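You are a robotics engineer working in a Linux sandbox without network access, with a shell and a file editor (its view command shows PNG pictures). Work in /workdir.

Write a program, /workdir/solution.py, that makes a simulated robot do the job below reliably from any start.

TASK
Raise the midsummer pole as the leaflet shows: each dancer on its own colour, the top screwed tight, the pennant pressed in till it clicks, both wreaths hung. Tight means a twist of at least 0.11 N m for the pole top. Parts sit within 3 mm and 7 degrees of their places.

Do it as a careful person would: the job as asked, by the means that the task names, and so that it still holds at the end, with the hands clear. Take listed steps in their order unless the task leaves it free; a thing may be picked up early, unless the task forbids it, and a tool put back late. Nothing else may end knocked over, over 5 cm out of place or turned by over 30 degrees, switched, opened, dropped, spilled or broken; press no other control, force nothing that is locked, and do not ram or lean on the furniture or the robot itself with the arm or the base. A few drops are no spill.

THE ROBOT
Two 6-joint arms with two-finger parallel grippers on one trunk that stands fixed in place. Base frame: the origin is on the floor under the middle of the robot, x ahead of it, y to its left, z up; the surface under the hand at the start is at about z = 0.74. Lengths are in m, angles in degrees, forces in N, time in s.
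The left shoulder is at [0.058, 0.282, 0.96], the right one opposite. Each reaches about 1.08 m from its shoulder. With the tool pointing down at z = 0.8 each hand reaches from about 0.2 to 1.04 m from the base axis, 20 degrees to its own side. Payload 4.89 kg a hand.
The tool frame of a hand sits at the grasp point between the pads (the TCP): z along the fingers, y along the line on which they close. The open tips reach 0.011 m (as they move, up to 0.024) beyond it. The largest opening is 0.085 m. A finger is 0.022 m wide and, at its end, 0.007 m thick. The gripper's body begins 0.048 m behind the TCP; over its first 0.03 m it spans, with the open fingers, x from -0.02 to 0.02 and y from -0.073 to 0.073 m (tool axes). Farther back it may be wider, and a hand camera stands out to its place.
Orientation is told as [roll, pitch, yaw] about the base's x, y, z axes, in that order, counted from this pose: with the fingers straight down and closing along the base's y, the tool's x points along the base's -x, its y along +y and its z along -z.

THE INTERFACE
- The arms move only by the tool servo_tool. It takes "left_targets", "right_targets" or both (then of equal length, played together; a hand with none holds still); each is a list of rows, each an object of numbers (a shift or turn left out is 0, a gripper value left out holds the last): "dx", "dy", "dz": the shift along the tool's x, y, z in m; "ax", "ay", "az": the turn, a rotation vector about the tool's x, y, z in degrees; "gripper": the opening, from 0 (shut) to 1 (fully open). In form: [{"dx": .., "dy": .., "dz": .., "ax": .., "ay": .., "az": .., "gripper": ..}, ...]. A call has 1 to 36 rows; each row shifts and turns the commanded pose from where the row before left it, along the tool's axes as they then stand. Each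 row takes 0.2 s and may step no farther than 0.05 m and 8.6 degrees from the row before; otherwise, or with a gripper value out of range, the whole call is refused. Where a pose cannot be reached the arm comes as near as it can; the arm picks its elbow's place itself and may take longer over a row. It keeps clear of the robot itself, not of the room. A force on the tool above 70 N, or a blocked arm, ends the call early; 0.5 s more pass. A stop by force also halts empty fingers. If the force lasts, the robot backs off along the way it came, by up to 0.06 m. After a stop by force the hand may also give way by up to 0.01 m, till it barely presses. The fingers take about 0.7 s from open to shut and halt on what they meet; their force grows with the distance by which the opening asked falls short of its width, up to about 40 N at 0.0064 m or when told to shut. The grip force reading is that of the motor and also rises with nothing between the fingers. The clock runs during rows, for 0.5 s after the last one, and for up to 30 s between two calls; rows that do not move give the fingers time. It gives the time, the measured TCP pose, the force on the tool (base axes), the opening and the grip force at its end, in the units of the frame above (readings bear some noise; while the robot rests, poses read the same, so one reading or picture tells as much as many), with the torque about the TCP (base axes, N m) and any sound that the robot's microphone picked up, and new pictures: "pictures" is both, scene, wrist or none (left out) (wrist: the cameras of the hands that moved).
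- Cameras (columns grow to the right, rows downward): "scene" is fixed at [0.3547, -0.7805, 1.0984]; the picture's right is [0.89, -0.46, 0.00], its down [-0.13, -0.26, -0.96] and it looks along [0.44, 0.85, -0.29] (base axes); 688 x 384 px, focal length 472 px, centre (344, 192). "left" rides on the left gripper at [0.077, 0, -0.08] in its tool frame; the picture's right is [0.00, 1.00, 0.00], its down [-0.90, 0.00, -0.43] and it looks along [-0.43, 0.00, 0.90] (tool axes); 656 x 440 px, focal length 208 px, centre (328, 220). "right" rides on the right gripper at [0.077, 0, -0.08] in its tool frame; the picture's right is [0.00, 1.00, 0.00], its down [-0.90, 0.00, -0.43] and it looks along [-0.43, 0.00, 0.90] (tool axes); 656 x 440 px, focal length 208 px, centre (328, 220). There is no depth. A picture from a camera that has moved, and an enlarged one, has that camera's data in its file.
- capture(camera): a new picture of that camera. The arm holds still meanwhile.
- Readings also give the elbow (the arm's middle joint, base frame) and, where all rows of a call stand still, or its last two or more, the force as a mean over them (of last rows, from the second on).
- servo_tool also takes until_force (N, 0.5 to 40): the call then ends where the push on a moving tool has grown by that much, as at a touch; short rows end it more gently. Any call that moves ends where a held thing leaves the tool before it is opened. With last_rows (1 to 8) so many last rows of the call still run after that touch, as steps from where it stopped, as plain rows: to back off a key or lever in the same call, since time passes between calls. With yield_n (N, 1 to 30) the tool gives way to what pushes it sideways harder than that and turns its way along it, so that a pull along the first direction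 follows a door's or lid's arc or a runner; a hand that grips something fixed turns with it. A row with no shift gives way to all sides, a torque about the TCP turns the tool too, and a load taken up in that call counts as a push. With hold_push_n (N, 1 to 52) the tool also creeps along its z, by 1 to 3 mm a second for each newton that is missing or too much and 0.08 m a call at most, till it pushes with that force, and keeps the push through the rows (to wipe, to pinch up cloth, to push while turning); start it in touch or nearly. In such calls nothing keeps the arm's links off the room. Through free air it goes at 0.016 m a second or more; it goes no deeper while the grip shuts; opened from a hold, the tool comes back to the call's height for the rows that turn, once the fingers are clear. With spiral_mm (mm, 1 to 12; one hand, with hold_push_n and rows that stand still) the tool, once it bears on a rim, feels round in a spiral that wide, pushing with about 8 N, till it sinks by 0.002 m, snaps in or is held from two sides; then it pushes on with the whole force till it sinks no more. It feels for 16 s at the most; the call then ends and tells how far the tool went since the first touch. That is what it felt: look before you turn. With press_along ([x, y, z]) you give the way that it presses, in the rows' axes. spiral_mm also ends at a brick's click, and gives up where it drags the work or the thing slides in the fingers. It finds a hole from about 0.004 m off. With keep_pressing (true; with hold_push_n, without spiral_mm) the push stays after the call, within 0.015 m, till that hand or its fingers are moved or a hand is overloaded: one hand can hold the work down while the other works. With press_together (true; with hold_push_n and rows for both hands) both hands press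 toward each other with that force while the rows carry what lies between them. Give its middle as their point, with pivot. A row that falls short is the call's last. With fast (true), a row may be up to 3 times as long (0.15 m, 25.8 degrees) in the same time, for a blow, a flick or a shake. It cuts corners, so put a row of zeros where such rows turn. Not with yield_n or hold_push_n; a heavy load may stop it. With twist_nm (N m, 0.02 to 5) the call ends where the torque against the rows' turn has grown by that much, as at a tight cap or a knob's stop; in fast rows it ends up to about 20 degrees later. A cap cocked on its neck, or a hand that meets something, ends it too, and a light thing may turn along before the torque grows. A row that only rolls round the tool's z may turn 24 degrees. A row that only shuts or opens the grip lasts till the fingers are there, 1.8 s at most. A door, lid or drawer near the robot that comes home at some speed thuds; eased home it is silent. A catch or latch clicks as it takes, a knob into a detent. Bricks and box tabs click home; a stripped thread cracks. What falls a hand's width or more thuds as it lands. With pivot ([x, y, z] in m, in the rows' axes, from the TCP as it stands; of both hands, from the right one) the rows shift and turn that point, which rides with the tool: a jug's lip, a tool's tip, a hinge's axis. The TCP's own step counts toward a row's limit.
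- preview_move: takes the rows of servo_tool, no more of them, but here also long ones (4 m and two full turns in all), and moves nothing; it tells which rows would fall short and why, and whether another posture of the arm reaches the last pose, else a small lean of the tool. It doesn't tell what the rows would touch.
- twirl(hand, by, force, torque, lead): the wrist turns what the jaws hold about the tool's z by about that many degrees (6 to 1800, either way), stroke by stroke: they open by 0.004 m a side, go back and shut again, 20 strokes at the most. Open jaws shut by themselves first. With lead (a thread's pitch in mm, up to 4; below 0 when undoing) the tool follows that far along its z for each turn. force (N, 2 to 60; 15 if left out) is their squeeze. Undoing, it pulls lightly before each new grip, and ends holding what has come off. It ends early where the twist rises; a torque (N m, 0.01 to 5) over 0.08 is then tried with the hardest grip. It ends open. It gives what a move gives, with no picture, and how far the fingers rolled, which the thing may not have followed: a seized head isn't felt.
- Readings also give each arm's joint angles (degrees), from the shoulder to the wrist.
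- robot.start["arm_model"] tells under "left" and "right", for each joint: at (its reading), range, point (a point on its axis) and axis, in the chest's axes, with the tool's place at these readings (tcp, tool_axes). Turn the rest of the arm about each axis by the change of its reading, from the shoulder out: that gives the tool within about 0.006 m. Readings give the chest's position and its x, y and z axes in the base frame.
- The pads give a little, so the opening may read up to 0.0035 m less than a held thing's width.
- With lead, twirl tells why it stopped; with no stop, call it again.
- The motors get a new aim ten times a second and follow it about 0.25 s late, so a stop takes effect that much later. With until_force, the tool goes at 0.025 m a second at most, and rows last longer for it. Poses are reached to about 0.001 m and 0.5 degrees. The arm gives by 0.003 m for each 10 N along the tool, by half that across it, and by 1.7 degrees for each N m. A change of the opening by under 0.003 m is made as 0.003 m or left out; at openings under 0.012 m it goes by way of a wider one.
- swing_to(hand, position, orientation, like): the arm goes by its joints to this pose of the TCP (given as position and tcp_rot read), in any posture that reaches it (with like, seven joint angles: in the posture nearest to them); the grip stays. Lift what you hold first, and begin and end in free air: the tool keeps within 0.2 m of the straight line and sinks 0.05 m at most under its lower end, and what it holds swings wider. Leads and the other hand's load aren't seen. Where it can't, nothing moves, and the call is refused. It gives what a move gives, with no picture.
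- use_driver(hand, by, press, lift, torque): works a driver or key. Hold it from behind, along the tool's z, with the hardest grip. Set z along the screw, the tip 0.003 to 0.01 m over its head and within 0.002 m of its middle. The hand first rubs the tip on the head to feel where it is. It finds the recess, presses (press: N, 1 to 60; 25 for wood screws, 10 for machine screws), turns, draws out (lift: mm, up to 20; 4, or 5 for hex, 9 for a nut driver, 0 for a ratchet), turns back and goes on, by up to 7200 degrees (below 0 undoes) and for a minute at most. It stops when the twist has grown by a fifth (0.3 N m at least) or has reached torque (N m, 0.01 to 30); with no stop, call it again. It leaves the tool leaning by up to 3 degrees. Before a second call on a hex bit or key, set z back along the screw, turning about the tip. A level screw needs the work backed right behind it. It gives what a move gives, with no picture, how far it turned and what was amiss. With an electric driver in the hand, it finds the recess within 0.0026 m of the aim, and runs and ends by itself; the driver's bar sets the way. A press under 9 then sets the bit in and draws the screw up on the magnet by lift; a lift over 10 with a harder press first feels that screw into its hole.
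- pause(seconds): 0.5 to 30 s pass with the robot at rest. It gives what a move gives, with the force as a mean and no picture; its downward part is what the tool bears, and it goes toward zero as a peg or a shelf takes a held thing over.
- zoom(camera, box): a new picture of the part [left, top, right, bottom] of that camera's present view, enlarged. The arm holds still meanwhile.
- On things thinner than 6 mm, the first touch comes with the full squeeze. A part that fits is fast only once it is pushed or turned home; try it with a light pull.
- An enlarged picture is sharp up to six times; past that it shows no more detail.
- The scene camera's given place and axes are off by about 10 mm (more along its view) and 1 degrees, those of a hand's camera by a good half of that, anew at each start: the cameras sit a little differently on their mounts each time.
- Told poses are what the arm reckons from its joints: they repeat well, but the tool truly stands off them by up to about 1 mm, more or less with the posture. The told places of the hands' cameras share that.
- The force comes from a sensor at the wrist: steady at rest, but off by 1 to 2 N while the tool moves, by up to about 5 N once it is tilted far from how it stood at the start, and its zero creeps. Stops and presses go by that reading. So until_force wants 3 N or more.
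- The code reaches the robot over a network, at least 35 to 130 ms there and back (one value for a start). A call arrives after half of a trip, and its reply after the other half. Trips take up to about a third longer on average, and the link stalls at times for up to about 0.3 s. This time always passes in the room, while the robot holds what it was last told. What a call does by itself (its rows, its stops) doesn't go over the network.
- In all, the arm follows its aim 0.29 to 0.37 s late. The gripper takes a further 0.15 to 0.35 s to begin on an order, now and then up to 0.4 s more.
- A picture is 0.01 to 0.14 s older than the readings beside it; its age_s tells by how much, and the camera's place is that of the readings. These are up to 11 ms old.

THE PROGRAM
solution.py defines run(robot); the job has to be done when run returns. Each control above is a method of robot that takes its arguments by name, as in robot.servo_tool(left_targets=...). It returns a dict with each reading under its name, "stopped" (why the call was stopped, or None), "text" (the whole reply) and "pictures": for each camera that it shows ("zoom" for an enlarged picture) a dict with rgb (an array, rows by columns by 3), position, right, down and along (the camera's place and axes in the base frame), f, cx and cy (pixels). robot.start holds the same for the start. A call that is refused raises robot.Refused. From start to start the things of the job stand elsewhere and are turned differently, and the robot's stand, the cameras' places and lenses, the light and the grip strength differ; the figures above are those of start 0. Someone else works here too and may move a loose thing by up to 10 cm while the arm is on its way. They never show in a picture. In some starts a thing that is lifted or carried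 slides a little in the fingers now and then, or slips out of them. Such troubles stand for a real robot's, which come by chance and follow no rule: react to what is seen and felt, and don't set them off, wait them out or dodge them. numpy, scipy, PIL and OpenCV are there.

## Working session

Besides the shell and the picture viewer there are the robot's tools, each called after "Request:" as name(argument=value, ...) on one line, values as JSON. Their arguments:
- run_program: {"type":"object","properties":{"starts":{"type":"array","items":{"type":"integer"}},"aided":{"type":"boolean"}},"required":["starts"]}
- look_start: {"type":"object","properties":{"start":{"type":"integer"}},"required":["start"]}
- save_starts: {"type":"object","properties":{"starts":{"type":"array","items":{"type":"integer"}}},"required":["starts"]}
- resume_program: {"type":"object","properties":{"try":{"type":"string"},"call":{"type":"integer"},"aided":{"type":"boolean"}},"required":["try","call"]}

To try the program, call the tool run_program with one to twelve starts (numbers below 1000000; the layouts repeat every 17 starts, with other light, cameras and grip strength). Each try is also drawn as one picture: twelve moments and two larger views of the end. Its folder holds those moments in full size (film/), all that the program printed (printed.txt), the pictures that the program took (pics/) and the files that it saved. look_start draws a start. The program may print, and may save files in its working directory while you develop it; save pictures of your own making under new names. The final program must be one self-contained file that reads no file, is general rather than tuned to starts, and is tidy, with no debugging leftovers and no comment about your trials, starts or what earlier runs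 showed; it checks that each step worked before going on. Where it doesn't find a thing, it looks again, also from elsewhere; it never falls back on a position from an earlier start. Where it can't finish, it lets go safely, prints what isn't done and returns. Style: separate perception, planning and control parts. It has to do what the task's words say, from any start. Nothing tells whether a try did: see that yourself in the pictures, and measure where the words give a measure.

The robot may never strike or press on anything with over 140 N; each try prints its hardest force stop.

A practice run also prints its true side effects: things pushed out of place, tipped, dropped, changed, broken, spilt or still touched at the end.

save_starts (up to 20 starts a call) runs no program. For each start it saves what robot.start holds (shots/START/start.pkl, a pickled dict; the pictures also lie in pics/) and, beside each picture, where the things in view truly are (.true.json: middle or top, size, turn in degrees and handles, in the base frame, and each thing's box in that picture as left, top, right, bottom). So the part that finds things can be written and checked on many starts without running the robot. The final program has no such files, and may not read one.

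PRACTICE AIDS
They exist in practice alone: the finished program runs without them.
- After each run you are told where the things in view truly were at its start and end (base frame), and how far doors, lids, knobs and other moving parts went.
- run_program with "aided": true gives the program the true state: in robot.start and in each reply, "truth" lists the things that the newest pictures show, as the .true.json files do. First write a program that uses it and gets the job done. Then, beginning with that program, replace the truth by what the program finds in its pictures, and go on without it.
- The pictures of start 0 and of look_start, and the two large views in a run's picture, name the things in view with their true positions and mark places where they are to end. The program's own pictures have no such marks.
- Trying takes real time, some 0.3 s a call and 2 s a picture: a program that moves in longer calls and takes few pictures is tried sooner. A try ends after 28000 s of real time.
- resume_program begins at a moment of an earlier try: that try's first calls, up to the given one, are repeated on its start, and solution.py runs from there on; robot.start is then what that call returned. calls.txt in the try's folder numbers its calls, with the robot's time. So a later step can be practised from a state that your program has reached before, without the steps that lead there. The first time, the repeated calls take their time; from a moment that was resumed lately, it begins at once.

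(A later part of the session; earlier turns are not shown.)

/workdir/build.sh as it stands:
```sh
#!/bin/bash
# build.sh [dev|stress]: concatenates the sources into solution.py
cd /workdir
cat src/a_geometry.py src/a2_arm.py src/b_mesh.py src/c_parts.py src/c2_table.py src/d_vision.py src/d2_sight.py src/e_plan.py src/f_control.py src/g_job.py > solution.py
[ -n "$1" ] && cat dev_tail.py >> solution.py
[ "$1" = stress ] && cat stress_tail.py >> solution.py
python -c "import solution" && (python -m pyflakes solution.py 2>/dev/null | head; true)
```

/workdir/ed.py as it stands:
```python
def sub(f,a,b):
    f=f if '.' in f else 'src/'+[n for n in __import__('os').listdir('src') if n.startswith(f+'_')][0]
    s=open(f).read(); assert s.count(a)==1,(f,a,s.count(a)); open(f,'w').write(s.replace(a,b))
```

```bash
cd /workdir && sed -n 395,440p src/e_plan.py; grep -n "touch" src/c*.py; sed -n 1,117p src/c_parts.py
```

```text
        away = max(0, norm(end[:2] - (scene.edge + 0.12, 0.1)) - 0.15)
        if end[0] > min(scene.edge + 0.06, middle[0]):
            cost = (100 * passing + 8) * distance + 120 * max(0, wanted - free) + rolling + 20 * away
            options.append((cost, shift))
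    return sorted(options, key=lambda option: option[0])


def best_drag(scene, name, site=None):
    """The best way to drag a part that cannot be gripped, with the shut finger tips pressed on it; or None."""
    part, frame, best = PARTS[name], scene.frames[name], None
    touch, cloud = apply(frame, part.touch), apply(frame, part.model.cloud)
    touch[2] = cloud[np.hypot(*(cloud - touch)[:, :2].T) < 0.011, 2].max(initial=touch[2])
    if scene.in_rack(name) or scene.failures.count(("drag", name)) > 3:
        return None
    for side in SIDES:
        room, tools = scene.room(side, name, scene.ground_of(name, frame)), []
        for yaw, lean in itertools.product(range(0, 360, 30), (0, 15, -15, 30, -30, 45, -45)):
            rot = tool_axes(yaw, lean)
            tool = pose(touch - rot @ (-0.011 * np.sign(rot[2, 0].round(6)), 0, tip_reach(0)), rot)
            tools.append((room.cost_along(tool, -0.05 * rot[:, 2], 0.0) + abs(lean) / 30, tool))
        for (cost, shift), (effort, tool) in itertools.product(drag_shifts(scene, name, site)[:24],
                                                               sorted(tools, key=lambda option: option[0])[:6]):
            cost += effort + 2 * scene.failures.count((name, shift.tobytes()))
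            if cost < (best.cost if best else np.inf) and room.cost_along(tool, shift, 0.0) < np.inf:
                if room.cost_along(shifted(tool, shift), -0.05 * tool[:3, 2], 0.0) < np.inf:
                    best = Drag(cost, side, tool, shift)
    return best


def free_release(scene, side, name, tool, held):
    """A pose at which the held part, as it hangs, is a little over a free spot of the table."""
    then = scene.copy()
    then.frames[name] = tool @ held
    for spot in free_spots(then, name, scene.frames["foot"][:3, 3]):
        there = pose(spot + 0.02 * Z) @ resting(PARTS[name].model, then.frames[name][:3, :3]) @ inverse(held)
        for rise in (0, 0.02, 0.04):
            if scene.room(side).cost(shifted(there, rise * Z), OPEN / 2) < np.inf:
                return shifted(there, rise * Z)
    return parked(side)


def site_cost(scene, frame):
    """How ill a pose of the foot suits the work: the hands must reach over it, with the crossbar facing them."""
    place = frame[:3, 3]
    near, far = sorted(SIDES, key=lambda side: norm(shoulder(side) - scene.frames["rack"][:3, 3]))
    reach = max(norm((place - shoulder(near))[:2]) - 0.78, norm((place - shoulder(far))[:2]) - 0.83)
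src/c2_table.py:6:Grip = namedtuple("Grip", "tool width cost point")      # tool pose and point of touch, both in the part's frame
src/c2_table.py:74:        self.touch = model.centre       # the point over which it is pressed to be dragged
src/c2_table.py:127:    part.fallen, part.twins, part.touch = part.lying(92), spins(12), 0.015 * Z
src/c2_table.py:165:    part.twins, part.looks, part.touch = spins(12), spins(6)[:3], 0.016 * Z
src/c2_table.py:180:    part.stiff, part.play, part.touch = 0.006, 0.0011, 0.016 * Z
src/c2_table.py:197:    part.entry, part.play, part.touch = PIN_END - HOOK + 0.004, 0.002, np.zeros(3)

COLOURS = ("purple", "red", "blue", "yellow", "white")      # in their order round the foot
FOOT_RADIUS, FOOT_TOP = 0.075, 0.022
PEG_RING, PEG_ANGLES, PEG_TOP = 0.053, (18, 90, 162, 234, 306), 0.032
TENON, SHOULDER, STUD_TOP = 0.0175, 0.1675, 0.1915          # heights on the pole
BAR_THICK, PIN_START, PIN_END = 0.012, 0.065, 0.0847
HOOK = 0.0723                                               # from the crossbar's middle to a hung eyelet's
TOP_HEIGHT, SOCKET, PENNANT_HEIGHT = 0.0546, 0.015, 0.063
THREAD_START = 0.0037                                       # how far the top stands over its seat before it is turned
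EYE = 0.0353                                                # from a wreath's middle to its eyelet's
EYES_APART = 42.5                                           # the angle between a dancer's eyes


def foot_model():
    pieces = [lathe([(0, 0), (75, 0), (75, 19.8), (72.8, 22), (0, 22)], "green", 48),
              block([(8.1, 5.1, 22.05), (0, 0, 22.05)], "dark")]
    for colour, angle in zip(COLOURS, PEG_ANGLES):
        place = PEG_RING / MM * level(angle)
        pieces.append(placed(lathe([(15.05, 22.1), (0, 22.1)], colour, 32), place))
        pieces.append(placed(lathe([(4.2, 22), (4.2, 31), (3, 32.2), (0, 32.2)], "hidden", 8), place))
    return Model(*pieces)


def dancer_model(colour):
    profile = [(0, 0), (5, 0), (11.4, 0), (11.38, 17.2), (11.15, 20), (9.7, 29.9), (5.6, 34.8), (8.4, 38.3), (8.88, 46),
               (4, 52.1), (0, 52.1)]
    return Model(lathe(profile, ["hidden", colour, colour, "dark", colour, colour] + ["skin"] * 4),
                 placed(torus(7.9, 1.32, "leaf", 16, 6), (0, 0, 48.6)))


def pole_model():
    return Model(block([(0, 0, 0), (7, 4, 0), (7.8, 4.8, 1), (7.8, 4.8, 17.5)], "wood"),
                 lathe([(0, 17.5), (10.5, 17.5), (9.5, 167.5), (0, 167.5)], "wood"),
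                 box(6.4, 3.8, 167.5, 177.5, "wood"),
                 lathe([(2.95, 177.5), (2.95, 190.2), (1.9, 191.6), (0, 191.6)], "brass", 12),
                 *garland((9.9, 20.7), (9.55, 163.1), 2.05, 4))


def crossbar_model():
    pin = lathe([(2.85, 65), (2.85, 78), (4, 82.4), (2.5, 84.7), (0, 84.7)], "brass", 12)
    wood = block([(0, 0, 0), (6.85, 4.3, 0), (63.9, 9, 0), (64.9, 10, 1), (64.9, 10, 11), (63.9, 9, 12),
                  (6.85, 4.3, 12), (0, 0, 12)], ["dark"] + ["green"] * 5 + ["dark"])
    return Model(wood, placed(pin, (0, 0, 6), turn(Y, 90)), placed(pin, (0, 0, 6), turn(Y, -90)))


def top_model():
    profile = [(0, 0), (3, 0), (13, 0), (13, 19.7), (8.6, 26.1), (8.6, 42.7), (10.4, 44.7), (10.4, 53.1), (8.9, 54.6),
               (0, 54.6)]
    return Model(lathe(profile, ["dark"] + ["wood"] * 4 + ["brass"] * 4),
                 *garland((9.2, 25.7), (9, 40.7), 1.75, 1))


def cloth(corners, paint):
    """A flat piece, 3 mm thick, in the x-z plane."""
    middle = np.mean(corners, axis=0)
    rings = [[(x, y, z) for x, z in ring] for ring, y in
             (([middle] * 3, 1.5), (corners, 1.5), (corners, -1.5), ([middle] * 3, -1.5))]
    return skin_over(rings, paint)


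def pennant_model():
    return Model(lathe([(0, 0), (2.3, 0), (3.1, 0.8), (3.1, 55.8), (4.15, 59.6), (2.4, 63), (0, 63)], "white", 12),
                 cloth([(3, 29), (52, 43.3), (3, 43.3)], "yellow"), cloth([(3, 43.3), (52, 43.3), (3, 55.8)], "blue"))


def wreath_model():
    """The ring lies in the x-z plane; the eyelet is up, and its bore runs along x."""
    eyelet = lathe([(6.6, -4), (8.2, -4), (8.2, 4), (6.6, 4), (6.6, -4)], "brass", 20)
    pieces = [placed(torus(23.05, 5, "leaf", 16, 8), rot=turn(X, 90)), placed(eyelet, (0, 0, EYE / MM), turn(Y, 90))]
    for index, side in itertools.product(range(8), (90, -90)):
        flower = lathe([(0, 4.1), (3.7, 5.1), (0, 6.1)], "white" if index % 2 else "yellow", 8)
        pieces.append(placed(flower, turn(Y, 45 * index) @ (23.05 * Z), turn(X, side)))
    return Model(*pieces)


def rack_model():
    return Model(box(64, 22, 0, 24, "brown"))


def stand_model():
    pin = lathe([(3, 50), (3, 65), (4, 68), (0, 70)], "brass", 8)
    return Model(box(30, 22, 0, 10, "brown"), box(8, 8, 10, 107, "brown"), box(50, 8, 107, 119, "brown"),
                 placed(pin, (0, 0, 113), turn(Y, 90)), placed(pin, (0, 0, 113), turn(Y, -90)))


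def feeder_model():
    return Model(box(60, 54, 0, 74, "slate"), placed(box(38, 57, 74.5, 75.5, "white"), (0, -28, 0)))


def leaflet_model():
    """The leaning sheet with its large green figures; y points away from the reader."""
    pieces = [placed(box(210, 150, -2, 0, "white"), (0, 150, 0))]
    for x, y, wide, high in ((139, 68, 40, 40), (-160, 194, 36, 21), (20, 33, 30, 16)):
        points, faces, paints = lathe([(1, 0.2), (0, 0.2)], "green")
        pieces.append((points * (wide, high, 1) + (x, y, 0), faces, paints))
    return Model(*[placed(piece, rot=turn(X, 63)) for piece in pieces])


def tip_reach(width):
    """How far the finger tips stand out beyond the TCP at that opening."""
    return np.sqrt(0.057 ** 2 - (width / 2 - 0.005) ** 2) - 0.0325


def pads(width, length):
    half, tip = width / 2 / MM, tip_reach(width) / MM
    return [placed(box(11, 6.5, tip - length, tip, "hidden"), (0, side * (half + 6.5), 0)) for side in (1, -1)]


def fingers_model(width):
    """What the hand puts in its own camera's way (tool frame)."""
    half, tip = width / 2 / MM, tip_reach(width) / MM
    links = [placed(box(16, 17, -90, tip - 35, "hidden"), (0, side * (half + 17), 0)) for side in (1, -1)]
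    return Model(box(20, 45, -110, -47, "hidden"), *pads(width, 37), *links)


SLIT = Model(*pads(0.004, 34))      # all that hides a thing as thin as the pennant
```

```bash
cd /workdir && cat src/c2_table.py | sed -n 1,210p; cat src/f_control.py
```

```text
# =============================================================================
# THE PARTS: how each lies about, how it may be held, and where it belongs
# =============================================================================
Grip = namedtuple("Grip", "tool width cost point")      # tool pose and point of touch, both in the part's frame
TIP_GAP = 0.0015                                        # between a finger's corner and what lies under it
CAMERA = pose((0.0765, 0, -0.08), axes_from((-0.4292, 0, 0.9032), (-0.9032, 0, -0.4292)))   # as built, tool frame


def grips_at(point, closing, approach, width, depth, cost, aside=0.0):
    """The two grips, camera to either side, whose tips reach depth beyond the point."""
    place = point + approach * (depth - tip_reach(width)) + aside * np.cross(closing, approach)
    return [Grip(pose(place, axes_from(approach, way * closing)), width, cost, point) for way in (1, -1)]


def flat_grips(point, closing, down, width, floor, tilts, cost=0.0):
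    """Grips, tilted about the closing line, on a part whose point lies only floor above the ground."""
    grips = []
    for tilt in tilts:
        aside, slant = np.clip(0.0003 * tilt, -0.007, 0.007), np.radians(abs(tilt))
        depth = (floor - TIP_GAP - (0.011 - abs(aside)) * np.sin(slant)) / np.cos(slant)
        grips += grips_at(point, closing, turn(closing, tilt) @ down, width, depth, cost + abs(tilt) / 10, aside)
    return grips


def round_grips(width, ways, count=12, first=0.0):
    """Grips from all round on a turned part; ways lists (tilt from its axis, height, depth, cost).

    Those cost more in which the camera would see the part end-on."""
    grips = []
    for (tilt, height, depth, cost), index in itertools.product(ways, range(count)):
        closing = level(first + 360 * index / count)
        both = grips_at(height * Z, closing, turn(closing, tilt) @ -Z, width, depth, cost)
        grips += [grip._replace(cost=cost + 2.5 * (abs(unit(grip.tool[:3, :3] @ CAMERA[:3, 3])[2]) > 0.9))
                  for grip in (both if tilt else both[:1])]
    return grips


def end_grips(length):
    """Grips by both ends on a turned part that lies on its side."""
    return flat_grips(length / 2 * Z, Z, turn(Y, -3) @ X, length, 0.0105, (0, 15, -15, 30, -30, 45, -45), 2)


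def resting(model, rot=np.eye(3), lift=0.0):
    """The model, so turned, with its middle over the origin and its lowest point at lift."""
    middle = rot @ model.centre
    return pose((-middle[0], -middle[1], lift - (model.points @ rot[2]).min()), rot)


def levelled(frame):
    """The pose spun about its own z, so that its y is level."""
    return pose(frame[:3, 3], axes_from(frame[:3, 2], Y if abs(frame[2, 2]) > 0.9 else np.cross(Z, frame[:3, 2])))


def spins(count):
    return [pose(rot=turn(Z, 360 * index / count)) for index in range(count)]


class Part:
    """What is known of a thing beforehand."""

    def __init__(self, model, key):
        self.model = model
        self.key = key                  # the paint by which it is sought
        self.laid = [resting(model)]    # how it is laid out for the job
        self.fallen = []                # how else it may come to lie
        self.grips = []                 # by which it can be fitted
        self.spare_grips = []           # by which it can only be moved about
        self.lying_grips = None         # both kinds, for when it lies on its side: they refer to its levelled pose
        self.twins = spins(1)           # the turns that leave it the same
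        self.looks = spins(1)           # those of them that change its pattern
        self.flip = np.eye(4)           # a turn that leaves it the same but upside down, if there is one
        self.touch = model.centre       # the point over which it is pressed to be dragged
        self.parent, self.seat = None, None
        self.entry = 0.0                # the length of the straight move into its seat
        self.stiff = 0.0                # how much of that, at the end, takes force
        self.play = 0.0014              # about how far off it may be and still go in

    @property
    def round(self):
        return len(self.twins) > 4

    def lying(self, slope, angles=(0,), lift=0.0):
        return [resting(self.model, turn(Y, slope) @ turn(Z, angle), lift) for angle in angles]

    def tumbled(self):
        """Poses on the ground with every side up, about 25 degrees apart."""
        return [rest for slope in np.linspace(0, 180, 9) for rest in
                self.lying(slope, np.arange(0, 360 / len(self.twins), 30.1 / (np.sin(np.radians(slope)) + 0.001)))]

    def squared(self, frame):
        """The pose to which the grips refer: right side up, and for a round part levelled."""
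        return levelled(frame) if self.round else max((frame, frame @ self.flip), key=lambda same: same[2, 2])

    def settled(self, frame):
        """The axes with which the part comes to rest when it is let down on the table from that pose."""
        turns = spins(72) if len(self.twins) > 1 and (self.round or self.lying_grips) else self.twins
        up = max(((rest @ spin)[2, :3] for rest in self.laid + self.fallen for spin in turns), key=frame[2, :3].dot)
        return frame[:3, :3] @ turn_onto(up, frame[2, :3])

    def grips_for(self, frame):
        """The grips for fitting, and the spare ones, for the part at that pose."""
        if self.lying_grips is None or frame[2, 2] > 0.7:
            return self.grips, self.spare_grips
        spin = inverse(frame) @ levelled(frame)
        return [[grip._replace(tool=spin @ grip.tool) for grip in grips] for grips in self.lying_grips]

    def nearest(self, frame, goal, any_spin=False):
        """Of the poses that are the same as goal for this part, the one that is turned least from frame."""
        if self.round or any_spin:
            return pose(goal[:3, 3], turn_onto(frame[:3, 2], goal[:3, 2]) @ frame[:3, :3])
        return min((goal @ twin for twin in self.twins), key=lambda same: gap(frame, same)[1])


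def foot_part():
    part = Part(foot_model(), "purple")
    part.model.cloud -= part.model.grain * Z        # finger tips may come as near to its top as to the table's
    pegs = [PEG_RING * level(angle) + (FOOT_TOP + 0.006) * Z for angle in PEG_ANGLES]
    for a, b in zip(pegs, pegs[1:] + pegs[:1]):
        part.grips += flat_grips((a + b) / 2, unit(b - a), -Z, 0.0701, 0.006, (0, 10, -10, 20, -20))
    return part


def dancer_part(colour, angle):
    part = Part(dancer_model(colour), "skin" if colour == "white" else colour)
    part.fallen, part.twins, part.touch = part.lying(92), spins(12), 0.015 * Z
    part.grips = round_grips(0.0228, ((0, 0.017, 0.0094, 0), (15, 0.017, 0.008, 0.7), (30, 0.017, 0.007, 1.5),
                                      (45, 0.013, 0.003, 3)))
    part.spare_grips = end_grips(0.052) + round_grips(0.0228, ((70, 0.016, 0.005, 2), (90, 0.016, 0.009, 1),
                                                               (112, 0.014, 0.005, 2.5), (135, 0.012, 0.002, 3.5)))
    part.spare_grips += round_grips(0.0228, ((38, 0.02, 0.008, 3), (46, 0.022, 0.008, 3.5), (55, 0.022, 0.008, 4)), 24)
    part.spare_grips += round_grips(0.0178, [(tilt, 0.043, 0.004, 4.5) for tilt in (36, 42, 48, 55, 62)], 24)
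    part.parent, part.seat, part.entry = "foot", pose(PEG_RING * level(angle) + FOOT_TOP * Z), PEG_TOP - FOOT_TOP
    return part


def pole_part():
    part = Part(pole_model(), "brass")
    part.laid, part.twins = [resting(part.model, lift=0.0065)], spins(2)
    part.fallen = part.lying(90.4, (0, 45, 90, 135), -0.001)
    part.grips = round_grips(0.0204, ((0, 0.143, 0.0174, 0), (20, 0.143, 0.012, 1.5), (45, 0.135, 0.0015, 4),
                                      (70, 0.135, 0.005, 4)), 16, 11.25)
    part.lying_grips = [[grip for height, cost in places
                         for grip in flat_grips(height * Z, Y, X, 0.0204, 0.0095, tilts, cost)]
                        for places, tilts in ((((0.135, 0), (0.11, 1)), (0, 15, 30, 40, 48)),
                                              (((0.09, 0), (0.06, 1.5), (0.12, 1.5), (0.15, 3)), (0, 20, -20)))]
    part.parent, part.seat, part.entry = "foot", pose((FOOT_TOP - TENON) * Z), TENON
    return part


def crossbar_part():
    part = Part(crossbar_model(), "brass")
    part.twins, part.flip, tilts = spins(2), pose(BAR_THICK * Z, turn(X, 180)), (0, 15, -15, 30, -30)
    part.grips = flat_grips(0.006 * Z, Y, -Z, 0.0199, 0.0055, tilts)
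    for along in (0.03, -0.03, 0.05, -0.05):
        part.spare_grips += flat_grips(0.006 * Z + along * X, Y, -Z, 0.0199, 0.0055, tilts, 40 * abs(along))
    part.parent, part.seat, part.entry = "pole", pose(SHOULDER * Z), STUD_TOP - SHOULDER
    return part


def top_part():
    part = Part(top_model(), "brass")
    part.laid, part.fallen = part.lying(94, (0, 60, 120)), [resting(part.model)]
    part.twins, part.looks, part.touch = spins(12), spins(6)[:3], 0.016 * Z
    part.grips = round_grips(0.0259, ((0, 0.012, 0.0074, 0), (20, 0.012, 0.006, 1), (48, 0.012, 0.0035, 2),
                                      (66, 0.013, 0.006, 2), (86, 0.014, 0.009, 2)))
    part.spare_grips = end_grips(TOP_HEIGHT) + round_grips(0.0259, ((106, 0.013, 0.006, 2), (126, 0.012, 0.004, 3)))
    height = SHOULDER + BAR_THICK + THREAD_START
    part.parent, part.seat, part.entry = "pole", pose(height * Z), STUD_TOP - height
    return part


def pennant_part():
    part = Part(pennant_model(), "blue")
    part.laid, part.fallen = [resting(part.model, turn(Y, 2.1), 0.0059)], part.lying(89, (87.4, 272.6))
    part.grips = flat_grips(0.04 * Z, Y, -Z, 0.006, 0.0185, (0, 15, -15))
    part.lying_grips = [flat_grips(0.0185 * Z, Y, X, 0.006, 0.0032, (0,), 3), []]
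    part.parent, part.seat, part.entry = "top", pose((TOP_HEIGHT - SOCKET) * Z), SOCKET
    part.stiff, part.play, part.touch = 0.006, 0.0011, 0.016 * Z
    return part


def wreath_part():
    part = Part(wreath_model(), "yellow")
    part.laid, part.twins = [resting(part.model, turn(X, 86), -0.0015)], spins(2)
    for bore in (X, -X):
        down, middle = turn(bore, -4) @ np.cross(Z, bore), np.zeros(3)
        part.grips += flat_grips(middle, bore, down, 0.056, 0.006, (0, -10, -20))
        for angle in (0, 22.5, -22.5, 45, -45):
            part.spare_grips += flat_grips(middle, turn(down, angle) @ bore, down, 0.056, 0.006,
                                           (0, 10, -10, 20, -20, 30, -30, 40, -40), abs(angle) / 45)
        for angle in range(45, 316, 45):
            out = turn(down, angle) @ np.cross(bore, down)
            part.spare_grips += flat_grips(0.0212 * out, out, down, 0.0135, 0.006, (0,), 3)
    part.parent, part.seat = "crossbar", pose((HOOK, 0, BAR_THICK / 2 - EYE))
    part.entry, part.play, part.touch = PIN_END - HOOK + 0.004, 0.002, np.zeros(3)
    return part


FIXTURES = {"leaflet": Part(leaflet_model(), "green"), "rack": Part(rack_model(), "brown"),
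            "stand": Part(stand_model(), "brown"), "feeder": Part(feeder_model(), "slate")}
DANCERS = {colour + " dancer": dancer_part(colour, angle) for colour, angle in zip(COLOURS, PEG_ANGLES)}
WREATHS = dict.fromkeys(("left wreath", "right wreath"), wreath_part())
PARTS = {**FIXTURES, "foot": foot_part(), **DANCERS, "pole": pole_part(), "crossbar": crossbar_part(),
         "top": top_part(), "pennant": pennant_part(), **WREATHS}
ORDER = [name for name, part in PARTS.items() if part.parent]
POLE_HOLDS = round_grips(0.0204, ((70, 0.115, 0.0124, 0), (58, 0.112, 0.0124, 1)), 16, 11.25)
SCREW_GRIP = PARTS["top"].grips[0]
TURN_GRIP = round_grips(0.0228, ((0, 0.018, 0.002, 0),))[0]     # on a fitted dancer, high above its neighbours


# =============================================================================
# CONTROL: moving and gripping
# =============================================================================
STRIDE, SWING = 0.04, 8.0       # the most that one row shifts and turns in free air


class Mishap(Exception):
    """A step did not go as it should."""


def eased(way, pace):
    """Poses, one for each row, that follow a line of poses and start and stop gently."""
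    steps = [max(moved / STRIDE, turning / SWING) / pace + 1e-9 for moved, turning in map(gap, way, way[1:])]
    marks = np.r_[0, np.cumsum(steps)]
    if marks[-1] < 0.05:
        return way[-1:]
    count = int(np.ceil(marks[-1])) + 3
    speeds = np.minimum(1, (np.minimum(np.arange(count), np.arange(count)[::-1]) + 0.5) / 3)
    along = np.interp(np.cumsum(speeds) / speeds.sum() * marks[-1], marks, np.arange(len(way)))
    indices = np.minimum(along.astype(int), len(way) - 2)
    return [between(way[index], way[index + 1], at - index) for index, at in zip(indices, along)]


class Hand:
    """An arm with its gripper."""

    def __init__(self, robot, side, readings):
        self.robot, self.side = robot, side
        self.readings = readings            # the robot's last reply, shared by both hands
        self.errors = np.zeros(6)           # of the joints' readings
        self.aim = self.tool                # the commanded pose
        self.holds, self.held = None, None  # the name of the lifted part, and its pose in the tool's frame
        self.way_out = None                 # while the fingers are round a thing: how wide to open, how far to back

    def read(self, name):
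        return np.array(self.readings[f"{self.side}_{name}"], float)

    @property
    def tool(self):
        rot = Rotation.from_euler("xyz", self.read("tcp_rot"), degrees=True).as_matrix()
        return corrected(self.side, pose(self.read("position"), rot @ DOWN), self.errors)

    @property
    def opening(self):
        return float(self.read("opening"))

    @property
    def roll(self):
        """The last joint's angle, counted about the tool's z."""
        return -SIDES[self.side] * float(self.read("joint angles")[-1])

    def heard(self, *sounds):
        lines = [line for line in self.readings["text"].split("\n") if line.startswith("heard")]
        return any(sound in line for sound in sounds for line in lines)

    def send(self, rows, **options):
        """Plays the rows; tells whether the robot stopped before their end."""
        self.readings.update(self.robot.servo_tool(**{self.side + "_targets": rows}, **options))
        stopped = bool(self.readings["stopped"])
        if stopped and self.holds and not options:
            self.readings.update(self.robot.pause(seconds=1.5))
        if stopped or "hold_push_n" in options:
            self.aim = self.tool
        if self.holds and self.opening < 0.002:
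            name, self.way_out = self.holds, None
            self.open(0.014)
            raise Mishap(f"the {name} slipped out of the fingers")
        return stopped

    def play(self, poses, **options):
        """Takes the tool through the poses, one in each row; tells whether it was stopped."""
        for first in range(0, len(poses), 36):
            rows = []
            for there in poses[first:first + 36]:
                step, self.aim = inverse(self.aim) @ there, there
                values = np.r_[step[:3, 3], turn_vector(step[:3, :3])]
                rows.append(dict(zip(("dx", "dy", "dz", "ax", "ay", "az"), map(float, values))))
            if self.send(rows, **options):
                return True
        return False

    def follow(self, legs, pace=1.0):
        """Moves through free air along legs, each a list of poses, and comes to rest."""
        poses = [self.aim]
        for leg in legs:
            poses += eased(poses[-1:] + leg, pace)
        goal = poses[-1]
        stopped = self.play(poses[1:] + [goal] * 2)
        distance, angle = gap(self.tool, goal)
        if stopped or distance > 0.008 or angle > 5:
            self.aim = self.tool
            raise Mishap(f"the {self.side} arm was held up")
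        if distance > 0.001 or angle > 0.8:
            self.aim = self.tool
            self.play([goal] * 2)

    def move(self, goal, pace=0.5):
        self.follow([[goal]], pace)

    def trim(self, goal):
        """Moves to a near pose, and takes out what the arm falls short of it."""
        self.move(goal, 0.25)
        for _ in range(3):
            distance, angle = gap(self.tool, goal)
            if 0.0004 < distance < 0.008 or 0.3 < angle < 5:
                self.play([goal @ inverse(self.tool) @ self.aim] * 2)

    def feel(self, shift, force, step=0.004):
        """Moves straight on till something pushes back with that force; tells whether it did."""
        count = int(norm(shift) / step) + 1
        poses = [shifted(self.aim, shift * (index + 1) / count) for index in range(count)]
        return self.play(poses, until_force=force)

    def rest(self):
        self.play([self.aim] * 2)

    def pressing(self, way, force):
        return dict(hold_push_n=force, press_along=[float(value) for value in way @ self.aim[:3, :3]])

    def spiral(self, way):
        """Feels round for the hole on whose rim the held part bears."""
        self.play([self.aim] * 2, spiral_mm=3.5, **self.pressing(way, 8))

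    def waggle(self, way, centre, angle):
        """Turns the held part about its way in, pressing lightly, so that a square tenon may find its hole."""
        self.play([turned(self.aim, turn(way, angle * share), centre) for share in (0, 0, 1 / 3, 2 / 3, 1, 1, 1)],
                  **self.pressing(way, 5))

    def wipe(self, shift):
        """Moves by that level shift, pressing down lightly."""
        count = int(norm(shift) / 0.004) + 1
        self.play([shifted(self.aim, shift * index / count) for index in range(count + 1)], **self.pressing(-Z, 3))

    def open(self, width):
        self.holds = None
        self.send([{"gripper": min(width / OPEN, 1.0)}])

    def shut(self):
        self.send([{"gripper": 0.0}])

    def let_go(self):
        """Opens the fingers, and draws them back from what they are round."""
        (width, back), self.way_out = self.way_out, None
        self.open(width)
        self.move(backed(self.aim, back), 0.3)

    def roll_by(self, angle, step, **options):
        """Rolls the tool about its z; tells whether it was stopped."""
        count = int(abs(angle) / step) + 1
        poses = [self.aim @ pose(rot=turn(Z, angle * (index + 1) / count)) for index in range(count)]
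        return self.play(poses, **options)
```

```bash
cd /workdir && grep -n "Drag" src/*.py && python - <<'E'
from ed import sub
sub('c2','part.stiff, part.play, part.touch = 0.006, 0.0011, 0.016 * Z','part.stiff, part.play, part.touch = 0.006, 0.0011, 0.038 * Z + 0.005 * X')
E
./build.sh && diff -r src src_025
```

```text
src/e_plan.py:12:Drag = namedtuple("Drag", "cost side tool shift")
src/e_plan.py:420:                    best = Drag(cost, side, tool, shift)
src/g_job.py:347:        """Drags a part into the open, with the shut finger tips pressed on it."""
src/g_job.py:375:        """Drags the foot to its site."""
diff -r src/c2_table.py src_025/c2_table.py
180c180
<     part.stiff, part.play, part.touch = 0.006, 0.0011, 0.038 * Z + 0.005 * X
---
>     part.stiff, part.play, part.touch = 0.006, 0.0011, 0.016 * Z
```

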